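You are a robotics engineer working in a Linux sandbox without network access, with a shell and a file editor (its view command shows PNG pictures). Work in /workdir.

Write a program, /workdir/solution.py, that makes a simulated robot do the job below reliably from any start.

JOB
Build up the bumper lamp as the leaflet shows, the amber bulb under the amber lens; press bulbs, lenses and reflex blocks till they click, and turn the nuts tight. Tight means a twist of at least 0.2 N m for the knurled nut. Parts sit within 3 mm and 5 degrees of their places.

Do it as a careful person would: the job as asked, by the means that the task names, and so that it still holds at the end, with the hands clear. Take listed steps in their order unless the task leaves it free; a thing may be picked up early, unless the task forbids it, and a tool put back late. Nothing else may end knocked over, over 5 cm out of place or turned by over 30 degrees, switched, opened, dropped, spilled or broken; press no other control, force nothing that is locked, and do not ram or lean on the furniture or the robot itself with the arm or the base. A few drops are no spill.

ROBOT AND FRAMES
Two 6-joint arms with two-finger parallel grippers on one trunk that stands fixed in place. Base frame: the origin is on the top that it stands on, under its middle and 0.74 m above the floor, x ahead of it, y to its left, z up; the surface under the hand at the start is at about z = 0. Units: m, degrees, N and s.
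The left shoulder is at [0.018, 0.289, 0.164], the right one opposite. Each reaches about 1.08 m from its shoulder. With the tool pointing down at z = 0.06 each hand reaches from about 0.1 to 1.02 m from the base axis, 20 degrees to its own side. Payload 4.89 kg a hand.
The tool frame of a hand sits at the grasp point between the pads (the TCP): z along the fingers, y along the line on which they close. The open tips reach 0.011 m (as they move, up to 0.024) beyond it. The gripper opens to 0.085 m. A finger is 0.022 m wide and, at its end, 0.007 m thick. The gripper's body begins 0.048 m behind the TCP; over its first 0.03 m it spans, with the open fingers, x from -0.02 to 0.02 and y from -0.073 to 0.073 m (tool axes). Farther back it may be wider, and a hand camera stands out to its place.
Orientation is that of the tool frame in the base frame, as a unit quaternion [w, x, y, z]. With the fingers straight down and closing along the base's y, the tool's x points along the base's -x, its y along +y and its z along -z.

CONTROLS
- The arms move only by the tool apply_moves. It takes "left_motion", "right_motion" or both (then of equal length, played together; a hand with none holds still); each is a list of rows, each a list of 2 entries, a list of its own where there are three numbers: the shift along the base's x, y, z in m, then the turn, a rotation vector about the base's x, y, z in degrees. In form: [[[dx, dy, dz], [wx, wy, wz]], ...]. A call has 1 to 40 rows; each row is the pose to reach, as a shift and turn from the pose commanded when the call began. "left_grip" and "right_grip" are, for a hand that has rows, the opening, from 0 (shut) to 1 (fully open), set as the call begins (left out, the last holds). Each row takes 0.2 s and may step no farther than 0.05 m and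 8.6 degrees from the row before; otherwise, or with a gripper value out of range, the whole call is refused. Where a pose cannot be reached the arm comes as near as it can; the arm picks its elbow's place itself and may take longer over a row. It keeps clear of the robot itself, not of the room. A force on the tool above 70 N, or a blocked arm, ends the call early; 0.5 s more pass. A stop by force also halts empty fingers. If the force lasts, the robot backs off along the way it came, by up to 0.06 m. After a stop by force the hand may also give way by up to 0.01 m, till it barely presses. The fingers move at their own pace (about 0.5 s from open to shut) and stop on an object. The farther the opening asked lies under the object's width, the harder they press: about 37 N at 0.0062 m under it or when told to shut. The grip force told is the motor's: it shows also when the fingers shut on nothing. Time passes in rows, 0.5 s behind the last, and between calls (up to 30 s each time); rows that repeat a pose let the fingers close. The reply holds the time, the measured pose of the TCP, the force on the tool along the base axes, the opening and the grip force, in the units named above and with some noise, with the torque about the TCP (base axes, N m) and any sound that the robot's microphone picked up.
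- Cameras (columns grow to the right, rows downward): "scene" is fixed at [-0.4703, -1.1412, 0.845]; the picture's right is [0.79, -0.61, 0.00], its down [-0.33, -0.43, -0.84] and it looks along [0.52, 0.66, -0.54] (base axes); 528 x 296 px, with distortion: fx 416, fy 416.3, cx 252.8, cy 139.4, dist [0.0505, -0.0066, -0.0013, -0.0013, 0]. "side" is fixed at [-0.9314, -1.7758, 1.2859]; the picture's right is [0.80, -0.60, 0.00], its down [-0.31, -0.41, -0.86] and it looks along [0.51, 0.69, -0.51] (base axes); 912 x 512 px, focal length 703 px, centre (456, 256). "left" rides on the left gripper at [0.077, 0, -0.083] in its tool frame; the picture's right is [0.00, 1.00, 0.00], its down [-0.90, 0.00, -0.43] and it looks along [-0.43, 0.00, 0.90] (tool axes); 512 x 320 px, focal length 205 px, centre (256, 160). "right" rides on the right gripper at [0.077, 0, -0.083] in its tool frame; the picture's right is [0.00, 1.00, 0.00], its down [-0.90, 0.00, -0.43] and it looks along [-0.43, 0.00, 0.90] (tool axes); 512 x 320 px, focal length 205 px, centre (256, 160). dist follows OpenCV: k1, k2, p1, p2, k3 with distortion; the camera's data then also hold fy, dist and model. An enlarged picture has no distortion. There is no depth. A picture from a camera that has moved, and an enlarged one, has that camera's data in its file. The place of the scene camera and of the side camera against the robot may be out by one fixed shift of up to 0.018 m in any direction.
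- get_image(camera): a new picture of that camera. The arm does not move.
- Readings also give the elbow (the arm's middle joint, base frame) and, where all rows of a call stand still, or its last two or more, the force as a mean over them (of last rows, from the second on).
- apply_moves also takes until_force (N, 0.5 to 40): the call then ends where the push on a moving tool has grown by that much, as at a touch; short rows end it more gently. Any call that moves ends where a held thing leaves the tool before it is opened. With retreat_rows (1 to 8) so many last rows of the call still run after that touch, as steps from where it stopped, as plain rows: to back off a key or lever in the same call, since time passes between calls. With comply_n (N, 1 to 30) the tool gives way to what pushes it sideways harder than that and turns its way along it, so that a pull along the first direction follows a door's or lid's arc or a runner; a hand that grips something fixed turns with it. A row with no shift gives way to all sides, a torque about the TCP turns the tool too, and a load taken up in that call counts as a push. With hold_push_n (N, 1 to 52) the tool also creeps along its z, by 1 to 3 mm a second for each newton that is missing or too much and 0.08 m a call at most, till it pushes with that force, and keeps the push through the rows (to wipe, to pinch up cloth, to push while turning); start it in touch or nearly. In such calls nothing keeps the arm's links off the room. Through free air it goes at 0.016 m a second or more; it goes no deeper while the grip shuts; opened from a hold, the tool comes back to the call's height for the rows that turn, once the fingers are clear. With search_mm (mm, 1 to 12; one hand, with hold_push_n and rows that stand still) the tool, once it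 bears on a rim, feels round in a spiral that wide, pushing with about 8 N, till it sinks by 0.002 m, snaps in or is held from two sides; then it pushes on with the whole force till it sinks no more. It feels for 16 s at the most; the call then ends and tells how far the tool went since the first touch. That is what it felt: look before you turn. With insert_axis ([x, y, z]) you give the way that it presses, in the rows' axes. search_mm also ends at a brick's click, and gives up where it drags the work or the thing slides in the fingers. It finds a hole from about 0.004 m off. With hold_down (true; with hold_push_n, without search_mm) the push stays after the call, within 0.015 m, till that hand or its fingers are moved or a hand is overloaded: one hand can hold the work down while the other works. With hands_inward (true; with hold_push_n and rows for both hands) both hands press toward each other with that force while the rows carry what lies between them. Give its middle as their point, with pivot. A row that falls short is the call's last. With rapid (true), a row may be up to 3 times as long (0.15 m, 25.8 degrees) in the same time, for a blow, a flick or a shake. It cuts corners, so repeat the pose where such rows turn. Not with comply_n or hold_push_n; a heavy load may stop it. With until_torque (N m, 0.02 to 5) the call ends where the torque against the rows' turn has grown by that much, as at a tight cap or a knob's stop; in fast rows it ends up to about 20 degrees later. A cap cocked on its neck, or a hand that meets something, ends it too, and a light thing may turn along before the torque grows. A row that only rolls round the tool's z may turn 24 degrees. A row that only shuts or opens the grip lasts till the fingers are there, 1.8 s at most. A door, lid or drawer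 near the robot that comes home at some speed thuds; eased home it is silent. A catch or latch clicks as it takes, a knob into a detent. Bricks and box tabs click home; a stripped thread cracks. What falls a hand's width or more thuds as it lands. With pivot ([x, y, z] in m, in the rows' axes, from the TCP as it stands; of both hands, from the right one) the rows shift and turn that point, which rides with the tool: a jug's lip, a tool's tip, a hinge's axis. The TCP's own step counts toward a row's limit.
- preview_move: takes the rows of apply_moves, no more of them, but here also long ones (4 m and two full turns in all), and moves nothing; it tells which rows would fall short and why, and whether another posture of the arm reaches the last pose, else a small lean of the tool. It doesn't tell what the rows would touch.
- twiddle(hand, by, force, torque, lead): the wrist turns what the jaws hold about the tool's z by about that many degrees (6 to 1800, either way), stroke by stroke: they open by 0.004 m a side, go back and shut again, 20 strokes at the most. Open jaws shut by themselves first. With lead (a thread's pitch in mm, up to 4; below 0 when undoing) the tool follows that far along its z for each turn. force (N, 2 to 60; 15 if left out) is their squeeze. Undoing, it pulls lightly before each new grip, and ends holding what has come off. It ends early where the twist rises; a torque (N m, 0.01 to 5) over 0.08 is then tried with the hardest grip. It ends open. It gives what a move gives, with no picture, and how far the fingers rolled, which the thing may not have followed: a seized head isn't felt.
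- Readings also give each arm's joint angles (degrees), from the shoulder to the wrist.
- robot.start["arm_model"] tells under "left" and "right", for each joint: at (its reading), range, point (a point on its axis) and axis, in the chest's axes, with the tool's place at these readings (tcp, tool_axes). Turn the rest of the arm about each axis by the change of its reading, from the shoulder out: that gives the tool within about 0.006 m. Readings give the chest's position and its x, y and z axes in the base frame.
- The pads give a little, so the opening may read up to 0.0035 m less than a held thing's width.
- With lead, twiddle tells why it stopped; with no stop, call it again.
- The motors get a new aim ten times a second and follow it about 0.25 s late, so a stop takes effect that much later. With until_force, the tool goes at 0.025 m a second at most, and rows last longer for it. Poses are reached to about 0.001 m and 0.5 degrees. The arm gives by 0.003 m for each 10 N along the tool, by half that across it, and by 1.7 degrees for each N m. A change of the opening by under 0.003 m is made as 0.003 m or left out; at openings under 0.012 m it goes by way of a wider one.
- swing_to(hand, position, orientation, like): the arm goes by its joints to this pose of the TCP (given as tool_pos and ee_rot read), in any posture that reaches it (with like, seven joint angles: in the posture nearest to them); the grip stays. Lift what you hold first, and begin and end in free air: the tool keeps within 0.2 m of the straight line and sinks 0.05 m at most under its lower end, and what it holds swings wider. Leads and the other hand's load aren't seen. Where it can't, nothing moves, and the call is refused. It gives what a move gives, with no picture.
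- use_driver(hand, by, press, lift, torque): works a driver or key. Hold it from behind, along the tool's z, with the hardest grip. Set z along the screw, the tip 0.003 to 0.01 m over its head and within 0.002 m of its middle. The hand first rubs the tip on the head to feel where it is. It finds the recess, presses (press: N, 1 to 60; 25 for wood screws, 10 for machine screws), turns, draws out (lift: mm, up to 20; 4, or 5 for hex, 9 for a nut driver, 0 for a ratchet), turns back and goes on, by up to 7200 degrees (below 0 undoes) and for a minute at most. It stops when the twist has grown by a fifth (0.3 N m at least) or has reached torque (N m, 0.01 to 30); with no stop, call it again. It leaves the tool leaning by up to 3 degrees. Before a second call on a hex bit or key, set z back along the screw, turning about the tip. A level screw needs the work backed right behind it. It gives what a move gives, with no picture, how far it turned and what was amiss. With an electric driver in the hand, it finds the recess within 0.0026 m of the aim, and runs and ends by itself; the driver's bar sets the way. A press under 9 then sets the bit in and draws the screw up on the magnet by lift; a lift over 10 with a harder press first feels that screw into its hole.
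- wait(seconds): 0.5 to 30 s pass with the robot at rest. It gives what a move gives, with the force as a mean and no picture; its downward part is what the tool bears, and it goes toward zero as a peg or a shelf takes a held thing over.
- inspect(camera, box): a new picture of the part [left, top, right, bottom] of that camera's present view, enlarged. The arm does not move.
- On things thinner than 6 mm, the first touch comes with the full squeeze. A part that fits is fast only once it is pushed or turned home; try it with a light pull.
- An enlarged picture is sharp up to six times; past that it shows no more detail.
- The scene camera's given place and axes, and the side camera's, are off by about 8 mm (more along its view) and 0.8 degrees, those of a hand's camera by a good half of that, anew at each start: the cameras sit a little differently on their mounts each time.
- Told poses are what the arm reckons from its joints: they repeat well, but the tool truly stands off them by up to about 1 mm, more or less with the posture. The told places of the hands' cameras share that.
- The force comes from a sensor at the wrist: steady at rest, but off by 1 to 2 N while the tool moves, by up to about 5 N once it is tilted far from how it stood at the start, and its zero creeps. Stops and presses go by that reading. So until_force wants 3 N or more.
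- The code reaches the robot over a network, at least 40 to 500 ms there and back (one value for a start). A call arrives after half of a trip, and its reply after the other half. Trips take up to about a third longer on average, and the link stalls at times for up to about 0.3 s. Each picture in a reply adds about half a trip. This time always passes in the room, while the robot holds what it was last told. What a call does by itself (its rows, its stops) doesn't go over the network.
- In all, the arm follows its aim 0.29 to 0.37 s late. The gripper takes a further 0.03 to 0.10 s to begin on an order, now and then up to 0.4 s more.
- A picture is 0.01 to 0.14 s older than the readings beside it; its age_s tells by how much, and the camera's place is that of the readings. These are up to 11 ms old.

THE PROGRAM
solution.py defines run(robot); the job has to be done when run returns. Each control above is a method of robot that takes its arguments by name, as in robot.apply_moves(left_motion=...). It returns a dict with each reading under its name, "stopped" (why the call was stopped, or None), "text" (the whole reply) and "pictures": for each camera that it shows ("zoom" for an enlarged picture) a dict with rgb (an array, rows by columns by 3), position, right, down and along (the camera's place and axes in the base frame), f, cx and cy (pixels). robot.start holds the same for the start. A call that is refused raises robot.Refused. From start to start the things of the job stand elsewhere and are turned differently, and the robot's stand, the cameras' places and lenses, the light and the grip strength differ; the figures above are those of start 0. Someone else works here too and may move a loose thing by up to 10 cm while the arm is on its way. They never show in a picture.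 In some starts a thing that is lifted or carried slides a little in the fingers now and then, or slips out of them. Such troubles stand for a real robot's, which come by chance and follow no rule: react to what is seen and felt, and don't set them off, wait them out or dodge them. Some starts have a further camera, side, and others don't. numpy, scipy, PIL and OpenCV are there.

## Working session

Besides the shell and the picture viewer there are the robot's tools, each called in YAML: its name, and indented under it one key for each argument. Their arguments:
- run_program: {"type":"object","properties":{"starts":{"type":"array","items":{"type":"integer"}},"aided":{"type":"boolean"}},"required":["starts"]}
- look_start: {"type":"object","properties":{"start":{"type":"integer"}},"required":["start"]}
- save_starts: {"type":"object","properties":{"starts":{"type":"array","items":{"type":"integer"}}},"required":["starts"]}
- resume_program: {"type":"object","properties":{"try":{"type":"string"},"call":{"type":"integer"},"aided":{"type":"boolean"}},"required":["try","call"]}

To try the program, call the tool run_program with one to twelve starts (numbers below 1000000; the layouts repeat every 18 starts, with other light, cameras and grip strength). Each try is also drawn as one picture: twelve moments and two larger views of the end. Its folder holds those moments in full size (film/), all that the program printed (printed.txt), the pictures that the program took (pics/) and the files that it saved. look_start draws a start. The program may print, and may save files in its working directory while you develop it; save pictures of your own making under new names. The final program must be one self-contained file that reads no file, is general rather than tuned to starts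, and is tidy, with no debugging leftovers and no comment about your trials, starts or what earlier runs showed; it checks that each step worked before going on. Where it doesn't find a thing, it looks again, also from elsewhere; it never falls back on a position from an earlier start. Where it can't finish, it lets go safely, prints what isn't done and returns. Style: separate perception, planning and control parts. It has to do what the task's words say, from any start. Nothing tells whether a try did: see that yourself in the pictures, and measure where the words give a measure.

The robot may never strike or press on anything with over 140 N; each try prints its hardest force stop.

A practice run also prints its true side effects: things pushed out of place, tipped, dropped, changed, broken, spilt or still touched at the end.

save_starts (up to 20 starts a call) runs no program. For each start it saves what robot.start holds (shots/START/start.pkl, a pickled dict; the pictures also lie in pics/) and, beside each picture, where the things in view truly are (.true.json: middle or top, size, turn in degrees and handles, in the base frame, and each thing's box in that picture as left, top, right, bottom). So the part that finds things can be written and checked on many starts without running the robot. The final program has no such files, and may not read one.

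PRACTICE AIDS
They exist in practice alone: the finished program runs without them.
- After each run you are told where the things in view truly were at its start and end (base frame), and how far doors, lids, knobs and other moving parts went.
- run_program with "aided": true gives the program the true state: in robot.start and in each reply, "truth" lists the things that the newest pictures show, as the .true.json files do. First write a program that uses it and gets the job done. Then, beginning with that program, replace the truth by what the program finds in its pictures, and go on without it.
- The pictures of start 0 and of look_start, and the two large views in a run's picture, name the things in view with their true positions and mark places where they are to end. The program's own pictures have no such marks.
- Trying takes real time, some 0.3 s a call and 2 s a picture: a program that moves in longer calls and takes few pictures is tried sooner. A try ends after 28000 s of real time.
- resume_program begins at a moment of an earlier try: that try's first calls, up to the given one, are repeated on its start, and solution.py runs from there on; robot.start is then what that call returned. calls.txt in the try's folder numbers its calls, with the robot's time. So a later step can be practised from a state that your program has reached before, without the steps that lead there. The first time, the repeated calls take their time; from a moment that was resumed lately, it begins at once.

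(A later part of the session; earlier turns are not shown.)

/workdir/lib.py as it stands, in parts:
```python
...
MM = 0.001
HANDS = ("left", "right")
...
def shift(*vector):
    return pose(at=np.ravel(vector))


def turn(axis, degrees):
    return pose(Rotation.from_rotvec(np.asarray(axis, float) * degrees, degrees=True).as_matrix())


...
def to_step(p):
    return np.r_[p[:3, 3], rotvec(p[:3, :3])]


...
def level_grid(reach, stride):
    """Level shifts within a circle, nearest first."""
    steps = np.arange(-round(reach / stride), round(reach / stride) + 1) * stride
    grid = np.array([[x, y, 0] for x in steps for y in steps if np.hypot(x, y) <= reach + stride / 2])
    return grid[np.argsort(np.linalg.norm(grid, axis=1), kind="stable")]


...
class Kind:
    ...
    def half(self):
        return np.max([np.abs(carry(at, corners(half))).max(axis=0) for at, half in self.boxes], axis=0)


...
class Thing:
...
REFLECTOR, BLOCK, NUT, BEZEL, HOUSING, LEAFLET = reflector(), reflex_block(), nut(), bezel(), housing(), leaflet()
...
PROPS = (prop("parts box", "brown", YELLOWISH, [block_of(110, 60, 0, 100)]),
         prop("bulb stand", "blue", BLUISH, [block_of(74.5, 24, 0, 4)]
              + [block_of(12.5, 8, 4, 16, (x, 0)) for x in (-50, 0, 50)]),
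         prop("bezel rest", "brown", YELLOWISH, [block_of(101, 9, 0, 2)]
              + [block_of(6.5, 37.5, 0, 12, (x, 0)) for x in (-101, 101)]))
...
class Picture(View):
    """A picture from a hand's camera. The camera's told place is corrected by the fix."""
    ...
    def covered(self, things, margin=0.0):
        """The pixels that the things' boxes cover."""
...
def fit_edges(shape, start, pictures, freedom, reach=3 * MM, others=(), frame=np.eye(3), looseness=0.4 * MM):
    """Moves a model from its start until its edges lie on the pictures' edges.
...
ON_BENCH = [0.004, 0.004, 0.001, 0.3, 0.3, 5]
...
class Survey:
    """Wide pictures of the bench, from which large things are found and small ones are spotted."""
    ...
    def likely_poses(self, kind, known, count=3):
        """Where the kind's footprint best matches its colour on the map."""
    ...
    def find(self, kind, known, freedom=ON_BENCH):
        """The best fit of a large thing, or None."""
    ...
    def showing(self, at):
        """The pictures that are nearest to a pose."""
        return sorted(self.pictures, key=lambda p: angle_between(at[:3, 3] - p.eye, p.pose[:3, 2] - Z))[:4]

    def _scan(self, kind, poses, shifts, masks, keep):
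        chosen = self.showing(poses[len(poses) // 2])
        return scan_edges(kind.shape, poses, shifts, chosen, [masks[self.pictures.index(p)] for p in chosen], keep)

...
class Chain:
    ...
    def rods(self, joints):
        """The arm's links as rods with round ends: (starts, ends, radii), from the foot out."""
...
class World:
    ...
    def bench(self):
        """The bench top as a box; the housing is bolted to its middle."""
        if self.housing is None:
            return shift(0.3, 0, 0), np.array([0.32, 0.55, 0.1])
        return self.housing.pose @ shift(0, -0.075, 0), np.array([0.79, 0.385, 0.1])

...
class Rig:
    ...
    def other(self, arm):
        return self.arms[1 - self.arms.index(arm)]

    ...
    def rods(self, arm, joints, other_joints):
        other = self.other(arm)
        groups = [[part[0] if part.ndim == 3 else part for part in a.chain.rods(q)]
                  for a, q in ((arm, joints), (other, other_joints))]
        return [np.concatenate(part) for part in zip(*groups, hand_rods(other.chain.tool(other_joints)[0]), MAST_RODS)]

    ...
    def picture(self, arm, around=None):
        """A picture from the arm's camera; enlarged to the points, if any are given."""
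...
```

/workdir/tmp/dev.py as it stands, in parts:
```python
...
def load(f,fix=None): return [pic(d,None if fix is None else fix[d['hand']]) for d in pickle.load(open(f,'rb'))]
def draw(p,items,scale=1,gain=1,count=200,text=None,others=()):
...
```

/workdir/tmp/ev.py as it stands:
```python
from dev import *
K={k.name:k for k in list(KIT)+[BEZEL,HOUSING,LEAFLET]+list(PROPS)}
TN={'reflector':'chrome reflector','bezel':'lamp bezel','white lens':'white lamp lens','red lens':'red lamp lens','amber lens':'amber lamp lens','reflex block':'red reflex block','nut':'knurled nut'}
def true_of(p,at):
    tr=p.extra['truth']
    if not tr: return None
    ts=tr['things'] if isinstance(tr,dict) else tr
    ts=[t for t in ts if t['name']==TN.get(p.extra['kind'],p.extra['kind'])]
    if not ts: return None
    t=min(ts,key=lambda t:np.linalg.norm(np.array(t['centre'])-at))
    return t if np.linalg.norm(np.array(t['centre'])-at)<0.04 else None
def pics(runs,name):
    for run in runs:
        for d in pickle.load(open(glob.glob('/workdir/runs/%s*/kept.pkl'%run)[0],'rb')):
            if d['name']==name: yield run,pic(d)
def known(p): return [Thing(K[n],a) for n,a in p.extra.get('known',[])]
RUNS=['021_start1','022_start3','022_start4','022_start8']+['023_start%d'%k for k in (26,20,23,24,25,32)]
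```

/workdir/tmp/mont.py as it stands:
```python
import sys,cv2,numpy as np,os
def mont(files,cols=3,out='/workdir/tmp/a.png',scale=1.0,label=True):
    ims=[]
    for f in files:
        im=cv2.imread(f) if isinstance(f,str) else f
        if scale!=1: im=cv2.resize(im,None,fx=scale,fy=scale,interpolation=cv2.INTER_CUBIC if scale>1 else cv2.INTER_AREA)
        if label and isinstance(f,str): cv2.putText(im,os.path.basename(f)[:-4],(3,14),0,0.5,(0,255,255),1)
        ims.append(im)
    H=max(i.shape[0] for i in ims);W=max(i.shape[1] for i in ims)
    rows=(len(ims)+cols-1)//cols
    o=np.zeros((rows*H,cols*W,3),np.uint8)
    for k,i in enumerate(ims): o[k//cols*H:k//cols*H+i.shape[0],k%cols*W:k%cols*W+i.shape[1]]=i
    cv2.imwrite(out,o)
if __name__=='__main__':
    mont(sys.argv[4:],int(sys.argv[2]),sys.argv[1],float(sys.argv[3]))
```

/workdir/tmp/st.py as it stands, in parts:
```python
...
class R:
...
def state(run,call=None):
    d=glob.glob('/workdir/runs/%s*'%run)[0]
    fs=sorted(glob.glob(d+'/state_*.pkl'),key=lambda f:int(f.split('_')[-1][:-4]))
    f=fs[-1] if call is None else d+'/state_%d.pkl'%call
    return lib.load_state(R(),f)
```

View /workdir/runs/027_start51/film.png

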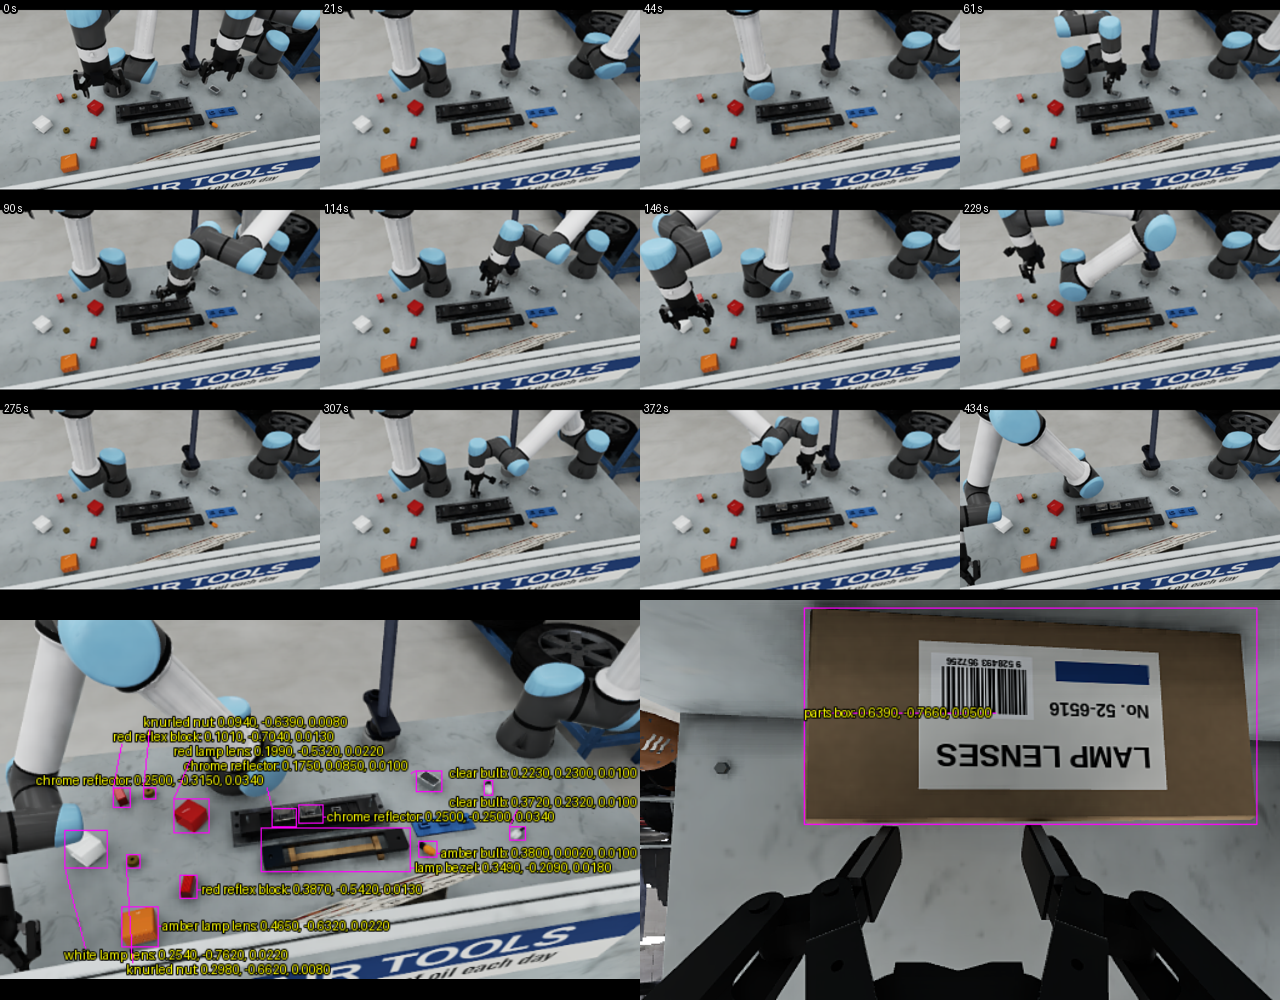

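```bash
cd /workdir/runs/027_start51; grep -v -E " down False| shut |STATE" log.txt | head -62 | cut -c1-230
```

```text
  54 #36 calibration right [-0.0 5.3 -2.7 -0.2 0.2 -0.0] [249.4 -249.4 -0.1 0.1 0.0 90.0] 6
  54 #36 (white red amber)
  78 #51 calibration left [6.4 -6.4 -8.7 0.3 0.4 -0.2] [248.8 -250.3 0.4 0.0 0.0 90.1] 6
  78 #51 (white red amber)
  88 #51 leaflet (0.86 [570.4 -209.1 0.5 0.1 -0.0 -79.1])
  93 #51 bezel (0.88 [348.5 -208.0 17.5 0.4 0.6 89.8])
  96 #51 parts box (0.25 [633.4 -767.5 0.1 0.0 0.0 102.7])
  98 #51 bulb stand (0.62 [313.5 70.3 1.0 0.0 -0.0 90.0])
  99 #51 bezel rest (0.73 [348.8 -208.2 -0.2 -0.0 0.0 89.8])
 110 #52 spot [0.148 -0.232 0.012] (reflector 0.7254 1 [150.8 -230.2 10.4 0.0 0.2 66.2])
 110 #52 ADD reflector [150.8 -230.2 10.4 0.0 0.2 66.2] [-0.002359 0.001995 1] (chrome reflector [-1.246 -1.208 0.3503] -114 0)
 127 #56 spot [0.468 -0.632 0.012] (amber lens 0.9259 1 [464.5 -630.6 21.8 67.2 72.2 72.3])
 127 #56 ADD amber lens [464.5 -630.6 21.8 67.2 72.2 72.3] [-8.312e-05 1 0.001603] (amber lamp lens [-0.5477 1.37 -0.2404] 94 90)
 130 #57 spot [0.604 -0.676 0.012] (reflector 0.412 1 [604.6 -732.8 17.5 20.4 116.5 116.5])
 138 #59 spot [0.6046 -0.7328 0.0175] (reflector 0.5415 1 [608.5 -781.4 17.6 67.4 72.2 72.1])
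 146 #61 spot [0.6085 -0.7814 0.01758] (reflector 0.3785 1 [603.5 -787.8 25.8 -5.5 89.8 5.5])
 230 #61 fallen (reflector 0.4466 0.6569 [598.1 -808.1 21.0 82.8 -79.0 -57.4])
 247 #62 spot [0.604 -0.872 0.012] (reflector 0.5166 0.875 [624.0 -836.6 17.4 23.4 114.6 114.6])
 252 #64 spot [0.624 -0.8366 0.01744] (reflector 0.516 1 [618.4 -806.6 10.0 0.0 0.1 94.0])
 257 #66 spot [0.6184 -0.8066 0.01004] (reflector 0.4138 1 [617.2 -779.8 10.7 123.0 131.4 0.0])
 317 #66 fallen (reflector 0.5525 0.7691 [596.4 -792.1 22.7 91.2 -72.1 -61.6])
 317 #66 ADD reflector [596.4 -792.1 22.7 91.2 -72.1 -61.6] [-0.1302 0.9452 -0.2993] (parts box [-48.55 -22.09 -27.25] -86 0)
 334 #68 spot [0.2 -0.532 0.012] (red lens 0.9003 1 [199.3 -530.4 21.6 84.9 36.5 36.0])
 334 #68 ADD red lens [199.3 -530.4 21.6 84.9 36.5 36.0] [-0.003567 1 -0.007337] (red lamp lens [0.2846 1.611 -0.3673] -134 90)
 336 #69 spot [0.388 -0.54 0.012] (reflex block 0.9098 1 [386.8 -540.5 12.8 0.1 -0.2 77.8])
 336 #69 ADD reflex block [386.8 -540.5 12.8 0.1 -0.2 77.8] [0.003314 -0.0003405 1] (red reflex block [-0.1793 1.454 -0.2011] -102 0)
 338 #70 spot [0.296 -0.66 0.012] (nut 0.9086 1 [297.6 -660.8 7.6 0.0 0.0 1.4])
 338 #70 ADD nut [297.6 -660.8 7.6 0.0 0.0 1.4] [-1.627e-05 0.0008606 1] (knurled nut [-0.401 1.209 -0.4443] -114 0)
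 345 #72 spot [0.252 -0.764 0.012] (white lens 0.589 0.9708 [251.2 -762.3 30.1 -35.6 84.9 35.6])
 354 #75 spot [0.2512 -0.7623 0.03007] (white lens 0.8977 1 [254.0 -760.5 21.5 84.9 36.1 35.5])
 354 #75 ADD white lens [254.0 -760.5 21.5 84.9 36.1 35.5] [-0.005263 1 -0.005457] (white lamp lens [0.02147 1.455 -0.5078] -134 90)
 361 #78 spot [0.096 -0.064 0.012] (reflector 0.6522 1 [102.0 -60.5 10.3 -0.1 -0.1 49.2])
 361 #78 ADD reflector [102.0 -60.5 10.3 -0.1 -0.1 49.2] [0.001383 -0.001678 1] (chrome reflector [-1.017 0.4927 0.3293] -131 0)
 367 #80 spot [0.1 -0.704 0.012] (reflex block 0.7893 1 [101.4 -703.2 12.9 0.1 -0.2 110.6])
 367 #80 ADD reflex block [101.4 -703.2 12.9 0.1 -0.2 110.6] [0.002504 -0.001225 1] (red reflex block [0.4109 0.8374 -0.1006] -70 0)
 369 #81 spot [0.096 -0.64 0.012] (nut 0.9253 1 [93.4 -637.6 7.6 -0.0 0.0 -0.8])
 369 #81 ADD nut [93.4 -637.6 7.6 -0.0 0.0 -0.8] [-0.0004199 -0.0002175 1] (knurled nut [-0.6003 1.423 -0.3875] 108 0)
 378 #84 spot [0.168 0.08 0.012] (reflector 0.7234 1 [173.4 85.1 10.3 -0.1 -0.1 33.6])
 378 #84 ADD reflector [173.4 85.1 10.3 -0.1 -0.1 33.6] [0.001409 -0.001896 1] (chrome reflector [-1.578 0.1283 0.3364] -147 0)
 383 #85 spot [0.228 0.228 0.012] (clear bulb 0.9851 1 [221.6 230.2 10.1 5.1 91.1 -29.1])
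 383 #85 ADD clear bulb [221.6 230.2 10.1 5.1 91.1 -29.1] [-0.9641 -0.2655 0.0006054] (clear bulb [-1.427 0.1599 0.07763] 68 90)
 390 #87 spot [0.384 0.004 0.012] (amber bulb 0.886 1 [378.9 1.9 10.2 -39.6 81.3 17.0])
 390 #87 ADD amber bulb [378.9 1.9 10.2 -39.6 81.3 17.0] [-0.9653 -0.2613 0.0002259] (amber bulb [-1.124 -0.07437 0.1762] 127 90)
 395 #88 spot [0.372 0.228 0.012] (clear bulb 0.9689 1 [370.2 232.1 10.1 92.1 -40.3 78.3])
 395 #88 ADD clear bulb [370.2 232.1 10.1 92.1 -40.3 78.3] [0.965 0.2622 -7.055e-05] (clear bulb [-1.778 0.1238 0.07196] 28 90)
 395 #88 ===== reflector -64
 396 #88 leg reflector (left True 1.649 0.006 [0.0 0.0 21.7 180.0 0.0 0.0] [249.0 -314.3 34.7 0.0 0.0 90.1])
 400 #90 refit reflector 0.8151 1 [0.1 0.6 0.3 -0.1 -0.0 0.0]
 404 #94 leg reflector (left True 1.459 0.006 [0.0 0.0 21.7 180.0 0.0 0.0] [249.0 -314.3 34.7 0.0 0.0 90.1])
 407 #96 in hand 0.8413 0.8625 [0.7 -0.4 -0.1 0.0 0.0 -0.0]
 413 #99 pushed [-0.1 -0.3 0.0 -0.2 -0.0 0.2] [-0.4 2.4 4.4]
 416 #102 seated 0.8268 0.9125 [-0.3 -0.3 0.4 0.1 0.1 0.3]
 416 #102 ===== reflector 0
 420 #102 leg reflector (right False 10.6 0.006 [0.0 -7.1 19.5 -116.4 -116.4 -20.5] [80.0 -160.0 10.2 -0.0 0.0 109.2])
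 435 #106 refit reflector 0.8157 1 [-0.2 -0.1 0.3 -0.1 -0.0 -0.0]
 441 #110 leg reflector (right False 9.273 0.006 [0.0 -7.1 19.5 -116.4 -116.4 -20.5] [80.0 -160.0 10.2 0.0 0.0 109.2])
 445 #112 in hand 0.6661 0.8792 [-0.3 0.6 -0.1 -0.0 -0.0 0.1]
 450 #115 set down True [0.6 -0.0 0.6 0.1 0.2 0.1]
 452 #117 leg reflector (right True 0.835 0.006 [0.0 0.0 21.7 180.0 0.0 0.0] [248.8 -250.3 34.7 0.0 0.0 90.1])
 454 #119 refit reflector 0.8741 1 [0.5 0.4 0.1 -0.1 -0.0 -0.0]
 459 #123 leg reflector (right True 0.7427 0.006 [0.0 0.0 21.7 180.0 0.0 0.0] [248.8 -250.3 34.7 0.0 0.0 90.1])
 461 #125 in hand 0.8411 0.8792 [-0.3 0.1 -0.5 -0.0 -0.0 -0.0]
```

```bash
cd /workdir/runs; for r in 02[3-7]_start*; do echo $r $(grep -E "parts box|bulb stand|bezel rest| leaflet " $r/log.txt | grep -v ADD | head -4 | sed -E 's/^ *[0-9]+ #[0-9]+ //; s/ \[[^]]*\]//' | tr '\n' ' ') $(grep -E "parts box \(" $r/log.txt | head -1 | sed -E 's/.*\[//'); done; grep -h -o "stopped[^|]*" 027_start*/replies.txt | sed -E 's/[0-9.]+/N/g' | sort | uniq -c | sort -rn | head -20; ls 027_start51/pics | head -30; cat /workdir/tmp/dev.py
```

```text
023_start20 leaflet (0.85) parts box (0.53) bulb stand (0.64) bezel rest (0.74) 648.6 -271.4 -0.9 0.1 -0.1 94.2])
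023_start23 leaflet (0.87) parts box (0.55) bulb stand (0.62) bezel rest (0.76) 648.0 -622.7 -0.4 0.1 -0.0 93.8])
023_start24 leaflet (0.75) parts box (0.58) bulb stand (0.64) bezel rest (0.74) 647.0 -370.0 -0.6 0.0 0.0 93.9])
023_start25 leaflet (0.86) parts box (0.65) bulb stand (0.62) bezel rest (0.83) 648.7 -570.5 -0.4 0.1 -0.0 94.2])
023_start26 leaflet (0.78) parts box (0.56) bulb stand (0.67) bezel rest (0.69) 595.4 -622.4 -0.5 0.1 -0.0 94.0])
023_start32 leaflet (0.83) parts box (0.61) bulb stand (0.6) bezel rest (0.83) 649.0 -568.9 0.2 0.1 0.0 94.4])
024_start20
025_start18 leaflet (0.86) parts box (0.62) bulb stand (0.63) bezel rest (0.79) 647.1 -672.9 -0.3 -0.0 0.0 93.8])
025_start27 leaflet (0.88) parts box (0.64) bulb stand (0.61) bezel rest (0.68) 646.6 -771.2 -0.7 0.2 -0.1 93.8])
025_start28 leaflet (0.77) parts box (0.62) bulb stand (0.63) bezel rest (0.82) 646.6 -670.5 -0.4 -0.1 0.1 94.0])
025_start29 leaflet (0.84) parts box (0.52) bulb stand (0.67) bezel rest (0.72) 596.4 -621.1 -0.1 0.0 -0.0 93.9])
025_start30 leaflet (0.76) parts box (0.55) bulb stand (0.61) bezel rest (0.74) 647.1 -470.3 -0.3 0.1 -0.1 94.2])
025_start49 leaflet (0.91) parts box (0.55) bulb stand (0.61) bezel rest (0.74) 645.9 -621.4 -0.5 0.1 -0.1 94.3])
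026_start33 leaflet (0.89) parts box (0.64) bulb stand (0.62) bezel rest (0.7) 644.9 -772.7 -0.6 0.1 0.0 94.1])
026_start34 leaflet (0.74) parts box (0.53) bulb stand (0.61) bezel rest (0.7) 647.3 -470.7 -0.2 -0.0 0.0 93.8])
026_start35 leaflet (0.9) parts box (0.47) bulb stand (0.61) bezel rest (0.66) 647.7 -621.3 0.0 0.0 -0.0 94.0])
026_start42 leaflet (0.84) parts box (0.7) bulb stand (0.65) bezel rest (0.79) 648.0 -369.3 -0.7 0.0 0.0 94.1])
026_start46 leaflet (0.88) parts box (0.66) bulb stand (0.64) bezel rest (0.84) 646.4 -670.5 0.0 -0.1 0.1 94.0])
026_start47 leaflet (0.85) parts box (0.57) bulb stand (0.66) bezel rest (0.69) 596.0 -622.5 -1.0 0.1 0.0 93.8])
027_start104 leaflet (0.89) parts box (0.65) bulb stand (0.61) bezel rest (0.83) 648.1 -570.5 -0.5 0.0 -0.0 94.1])
027_start116 leaflet (0.77) parts box (0.67) bulb stand (0.68) bezel rest (0.71) 595.3 -620.6 -0.9 -0.0 -0.0 94.1])
027_start33 leaflet (0.9) parts box (0.66) bulb stand (0.62) bezel rest (0.69) 646.0 -772.1 -0.5 0.0 -0.0 94.3])
027_start46 leaflet (0.77) parts box (0.66) bulb stand (0.64) bezel rest (0.84) 647.0 -671.9 -0.1 -0.1 0.0 93.9])
027_start51 leaflet (0.86) parts box (0.25) bulb stand (0.62) bezel rest (0.73) 633.4 -767.5 0.1 0.0 0.0 102.7])
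027_start64 leaflet (0.76) parts box (0.57) bulb stand (0.62) bezel rest (0.8) 647.9 -671.6 -0.5 -0.0 0.0 94.0])
    130 stopped in row N (right hand): the force on the tool changed by as much as was asked; the commanded pose now lies on the row's line, as far along as the tool got
     49 stopped in row N (left hand): the force on the tool changed by as much as was asked; the commanded pose now lies on the row's line, as far along as the tool got
     10 stopped: the twist at the wrist rose to the torque asked for
      6 stopped in row N (right hand): the force on the tool passed its limit at N N (the readings are from after the stop); the commanded pose is now the measured one
      5 stopped in row N (right hand): the held thing left the tool; the commanded pose is now the measured one
      2 stopped in row N (left hand): the held thing left the tool; the commanded pose is now the measured one
000_left.json
000_left.png
000_right.json
000_right.png
000_scene.json
000_scene.png
000_side.json
000_side.png
006_left.json
006_left.png
008_left.json
008_left.png
011_left.json
011_left.png
013_left.json
013_left.png
016_left.json
016_left.png
020_right.json
020_right.png
022_right.json
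022_right.png
025_right.json
025_right.png
027_right.json
027_right.png
030_right.json
030_right.png
033_zoom.json
033_zoom.png
import sys,pickle,glob,time; sys.path[:0]=['/workdir','/workdir/tmp']
from lib import *
import lib
from mont import mont
np.set_printoptions(precision=2,suppress=True,linewidth=200)
U=np.array([1e3,1e3,1e3,1,1,1])
def pic(d,fix=None):
    t=d['told']
    p=Picture(dict(rgb=d['rgb'],right=t[:3,0],down=t[:3,1],along=t[:3,2],position=t[:3,3],f=d['f'],cx=d['centre'][0]+.5,cy=d['centre'][1]+.5),np.eye(4),d['hand'],d['tool'],d['opening'],d['rods'])
    p.pose=d['pose'] if fix is None else p.told@fix
    p.name=d.get('name'); p.extra=d
    return p
def load(f,fix=None): return [pic(d,None if fix is None else fix[d['hand']]) for d in pickle.load(open(f,'rb'))]
def draw(p,items,scale=1,gain=1,count=200,text=None,others=()):
    im=np.clip(p.rgb[:,:,::-1]*float(gain),0,255).astype(np.uint8)
    if scale!=1: im=cv2.resize(im,None,fx=scale,fy=scale,interpolation=cv2.INTER_CUBIC)
    im=np.ascontiguousarray(im)
    for sh,at in items:
        pts,n,t=edge_points(sh,at,p,count); pts=pts[p.shows(pts,others)]
        for u in p.project(pts): cv2.circle(im,tuple((((u+.5)*scale-.5)*16).round().astype(int).tolist()),12,(0,255,0),-1,cv2.LINE_AA,4)
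    if text: cv2.putText(im,text,(3,14),0,0.5,(0,255,255),1)
    return im
```

```bash
cd /workdir/tmp; cat mont.py; cat > t32.py <<'E'
from dev import *
ims=[cv2.imread(f) for f in sorted(glob.glob('/workdir/runs/027_start51/pics/0[23][0-9]_right.png'))[:5]]
ims+=[cv2.resize(cv2.imread('/workdir/runs/027_start51/pics/%s_zoom.png'%k),(512,320)) for k in('057','059','061','066')]
mont(ims,3)
E
python3 t32.py
```

```text
import sys,cv2,numpy as np,os
def mont(files,cols=3,out='/workdir/tmp/a.png',scale=1.0,label=True):
    ims=[]
    for f in files:
        im=cv2.imread(f) if isinstance(f,str) else f
        if scale!=1: im=cv2.resize(im,None,fx=scale,fy=scale,interpolation=cv2.INTER_CUBIC if scale>1 else cv2.INTER_AREA)
        if label and isinstance(f,str): cv2.putText(im,os.path.basename(f)[:-4],(3,14),0,0.5,(0,255,255),1)
        ims.append(im)
    H=max(i.shape[0] for i in ims);W=max(i.shape[1] for i in ims)
    rows=(len(ims)+cols-1)//cols
    o=np.zeros((rows*H,cols*W,3),np.uint8)
    for k,i in enumerate(ims): o[k//cols*H:k//cols*H+i.shape[0],k%cols*W:k%cols*W+i.shape[1]]=i
    cv2.imwrite(out,o)
if __name__=='__main__':
    mont(sys.argv[4:],int(sys.argv[2]),sys.argv[1],float(sys.argv[3]))[ WARN:0@1.315] global loadsave.cpp:275 findDecoder imread_('/workdir/runs/027_start51/pics/057_zoom.png'): can't open/read file: check file path/integrity
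Traceback (most recent call last):
  File "/workdir/tmp/t32.py", line 3, in <module>
    ims+=[cv2.resize(cv2.imread('/workdir/runs/027_start51/pics/%s_zoom.png'%k),(512,320)) for k in('057','059','061','066')]
          ~~~~~~~~~~^^^^^^^^^^^^^^^^^^^^^^^^^^^^^^^^^^^^^^^^^^^^^^^^^^^^^^^^^^^^^^^^^^^^^^
cv2.error: OpenCV(4.12.0) /io/opencv/modules/imgproc/src/resize.cpp:4208: error: (-215:Assertion failed) !ssize.empty() in function 'resize'
```

```bash
cd /workdir/tmp; cat > t32.py <<'E'
from ev import *
ims=[cv2.imread(f) for f in sorted(glob.glob('/workdir/runs/027_start51/pics/0[23][0-9]_right.png'))[:5]]
ims+=[cv2.resize(p.rgb[:,:,::-1],(512,320)) for r,p in pics(['027_start51'],'spot') if p.extra['call'] in (57,59,62,66)]
mont(ims,3)
E
python3 t32.py
```

```text
(no output)
```

View /workdir/tmp/a.png

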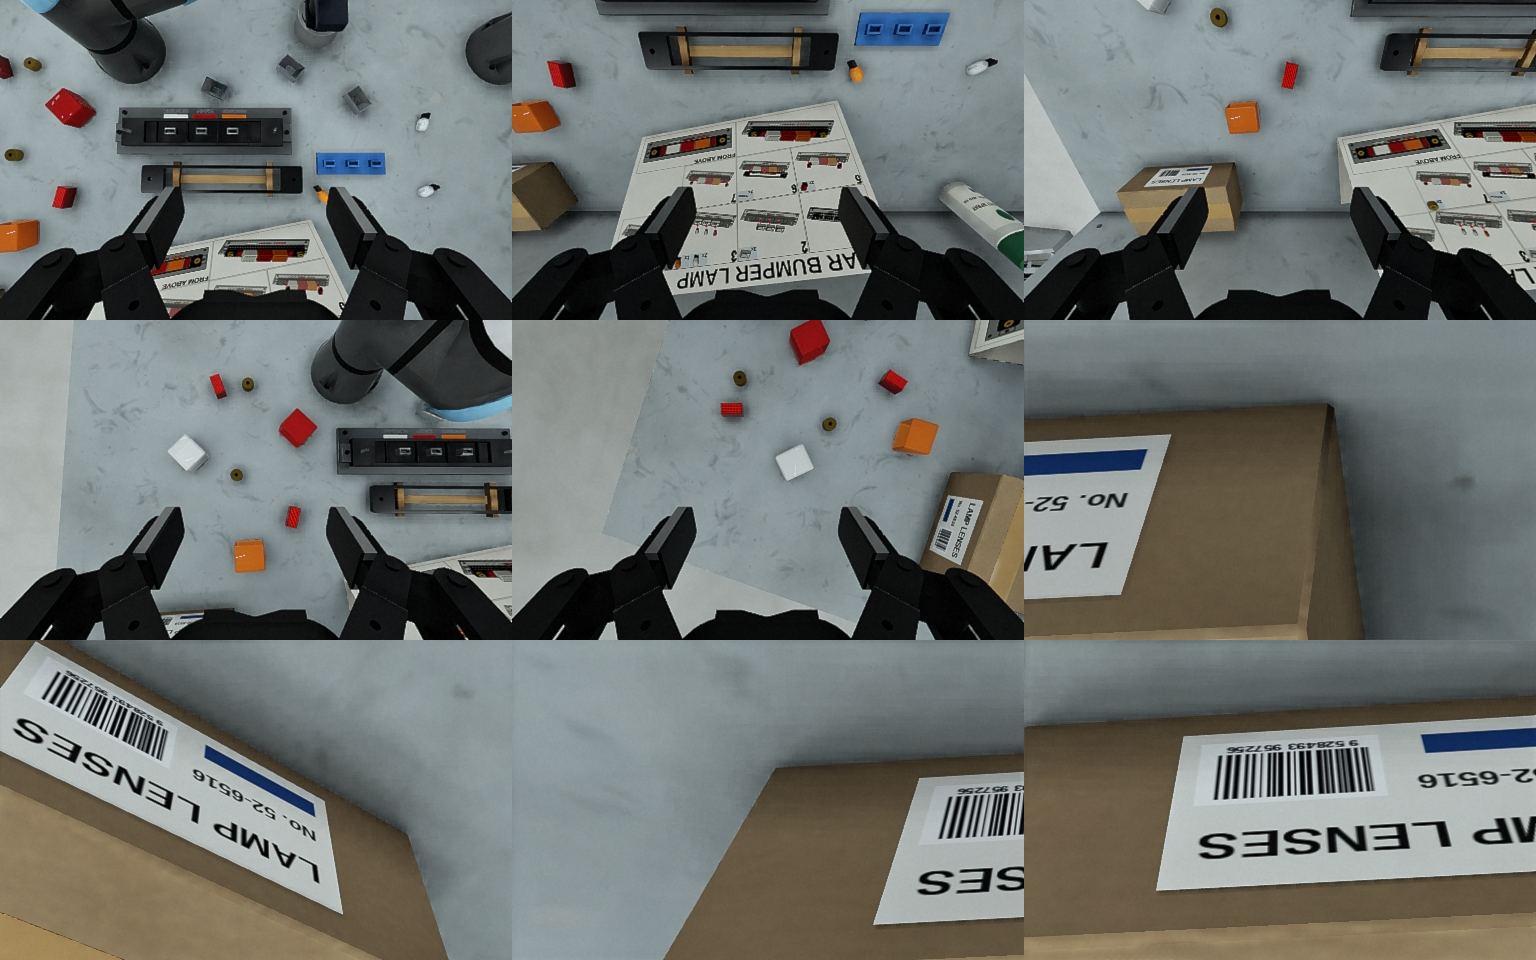

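```bash
cd /workdir/tmp; cat st.py edit.py; cat ../runs/027_start51/pics/020_right.json | head -c 900; ls ../runs/027_start51
```

```text
from dev import *
import os
os.chdir('/workdir/tmp')
src=open('/workdir/exp/common.py').read()
exec(src,lib.__dict__)
from lib import *
class R:
    Refused=Exception
    start={}
def state(run,call=None):
    d=glob.glob('/workdir/runs/%s*'%run)[0]
    fs=sorted(glob.glob(d+'/state_*.pkl'),key=lambda f:int(f.split('_')[-1][:-4]))
    f=fs[-1] if call is None else d+'/state_%d.pkl'%call
    return lib.load_state(R(),f)
def sub(path, old, new, count=1):
    path='/workdir/'+path
    t=open(path).read()
    assert old in t, (path, old[:80])
    open(path,'w').write(t.replace(old,new,count))
def between(path, start, end, new):
    path='/workdir/'+path
    t=open(path).read(); a=t.index(start); b=t.index(end,a) if end else len(t)
    open(path,'w').write(t[:a]+new+t[b:])
{"position": [0.3344, -0.1392, 0.4509], "right": [-0.0009, 1.0, 0.0016], "down": [0.997, 0.001, -0.0774], "along": [-0.0774, 0.0015, -0.997], "f": 205.4, "cx": 256.0, "cy": 160.0, "age_s": 0.027}calls.txt
film
film.png
kept.pkl
log.txt
pics
printed.txt
replies.txt
solution.py
state_102.pkl
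state_131.pkl
state_88.pkl
```

```bash
cd /workdir/tmp; cat > sv.py <<'E'
from st import *
import json,re,ast
def readings_at(d):
    out={};last=None
    for line in open(d+'/replies.txt'):
        if line.startswith('#'): n=int(line.split()[0][1:]); out[n]=last
        else:
            last={}
            for part in line.split('|'):
                if ': ' in part:
                    k,v=part.strip().split(': ',1)
                    try: last[k]=ast.literal_eval(v)
                    except Exception: pass
            out[n]=last
    return out
def survey_of(run):
    d=glob.glob('/workdir/runs/%s'%run)[0]
    first=min(int(f.split('_')[-1][:-4]) for f in glob.glob(d+'/state_*.pkl'))
    rig=state(run,first); R=readings_at(d); ps=[]
    firstzoom=min(int(os.path.basename(f)[:3]) for f in glob.glob(d+'/pics/*_zoom.json'))
    for f in sorted(glob.glob(d+'/pics/0*_[lr]*.json')):
        n=int(os.path.basename(f)[:3])
        if n==0 or n>firstzoom or 'true' in f: continue
        hand='left' if 'left' in f else 'right'; rig.readings.update(R[n]); arm=rig.arms[HANDS.index(hand)]
        data=json.load(open(f)); data['rgb']=cv2.imread(f[:-4]+'png')[:,:,::-1]
        ps.append(Picture(data,arm.camera_fix,hand,arm.tool,arm.opening,rig.rods(arm,arm.joints,rig.other(arm).joints)))
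    return rig,ps
E
cat > t33.py <<'E'
from sv import *
for run in sys.argv[1:]:
    rig,ps=survey_of(run); w=rig.world; s=Survey(ps,w.bench()); known=[t for t in w.things if t.kind in(HOUSING,LEAFLET,BEZEL)]
    t0=time.time(); out=[]
    for kind in PROPS:
        fit=s.find(kind,known); out.append('%s %.2f %.2f %s'%(kind.name,fit.score,fit.seen,(to_step(fit.pose)*U)[[0,1,5]].round()) if fit else None)
        if fit and fit.score>.3: known.append(Thing(kind,fit.pose))
    print(run,len(ps),*out,'%.1fs'%(time.time()-t0))
    if len(sys.argv)<3: print([(to_step(a)*U).round() for a in s.likely_poses(PROPS[0],known[:3],6)])
E
python3 t33.py 027_start51
```

```text
027_start51 10 parts box 0.48 0.59 [ 647. -769.   95.] bulb stand 0.62 1.00 [314.  70.  90.] bezel rest 0.72 0.89 [ 349. -208.   90.] 4.7s
[array([ 648., -756.,    0.,    0.,    0.,   90.]), array([ 652., -756.,    0.,    0.,    0.,   95.]), array([ 652., -760.,    0.,    0.,    0.,   85.]), array([ 660., -752.,    0.,    0.,    0.,  100.]), array([ 660., -752.,    0.,    0.,    0.,  105.]), array([ 660., -748.,    0.,    0.,    0.,  110.])]
```

```bash
cd /workdir/tmp; cat > t34.py <<'E'
from sv import *
rig,ps=survey_of('027_start51'); w=rig.world; s=Survey(ps,w.bench()); known=[t for t in w.things if t.kind in(HOUSING,LEAFLET,BEZEL)]
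kind=PROPS[0]
masks = [mask & ~picture.covered(known) for picture, mask in zip(s.pictures, s.open)]
ims=[]
for at in s.likely_poses(kind,known):
    st=s._scan(kind,[at],level_grid(0.02+kind.half[2]/3,0.004),masks,1)[0]
    f=fit_edges(kind.shape,st,s.showing(st),ON_BENCH,8*MM,known,looseness=3*MM)
    f2=fit_edges(kind.shape,f.pose,s.showing(st),ON_BENCH,8*MM,known,looseness=3*MM)
    print((to_step(at)*U).round(),(to_step(st)*U).round(),(to_step(f.pose)*U).round(),'%.2f %.2f'%(f.score,f.seen),(to_step(f2.pose)*U).round(),'%.2f'%f2.score,[ps.index(p) for p in s.showing(st)])
at=shift(.646,-.772,0)@turn(Z,94)
mont([draw(p,[(kind.shape,at)]) for p in s.showing(at)],2)
E
python3 t34.py
```

```text
[ 648. -756.    0.    0.    0.   90.] [ 644. -768.    0.    0.    0.   90.] [ 647. -769.   -1.    0.   -0.   95.] 0.48 0.59 [ 647. -770.   -1.    0.   -0.   94.] 0.48 [7, 8, 9, 6]
[ 652. -756.    0.    0.    0.   95.] [ 644. -768.    0.    0.    0.   95.] [ 647. -769.   -1.    0.   -0.   95.] 0.48 0.59 [ 647. -769.   -1.    0.   -0.   94.] 0.48 [7, 8, 9, 6]
[ 652. -760.    0.    0.    0.   85.] [ 636. -768.    0.    0.    0.   85.] [ 645. -769.   -1.    0.   -0.   95.] 0.47 0.59 [ 647. -769.   -1.    0.   -0.   94.] 0.48 [7, 8, 9, 6]
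```

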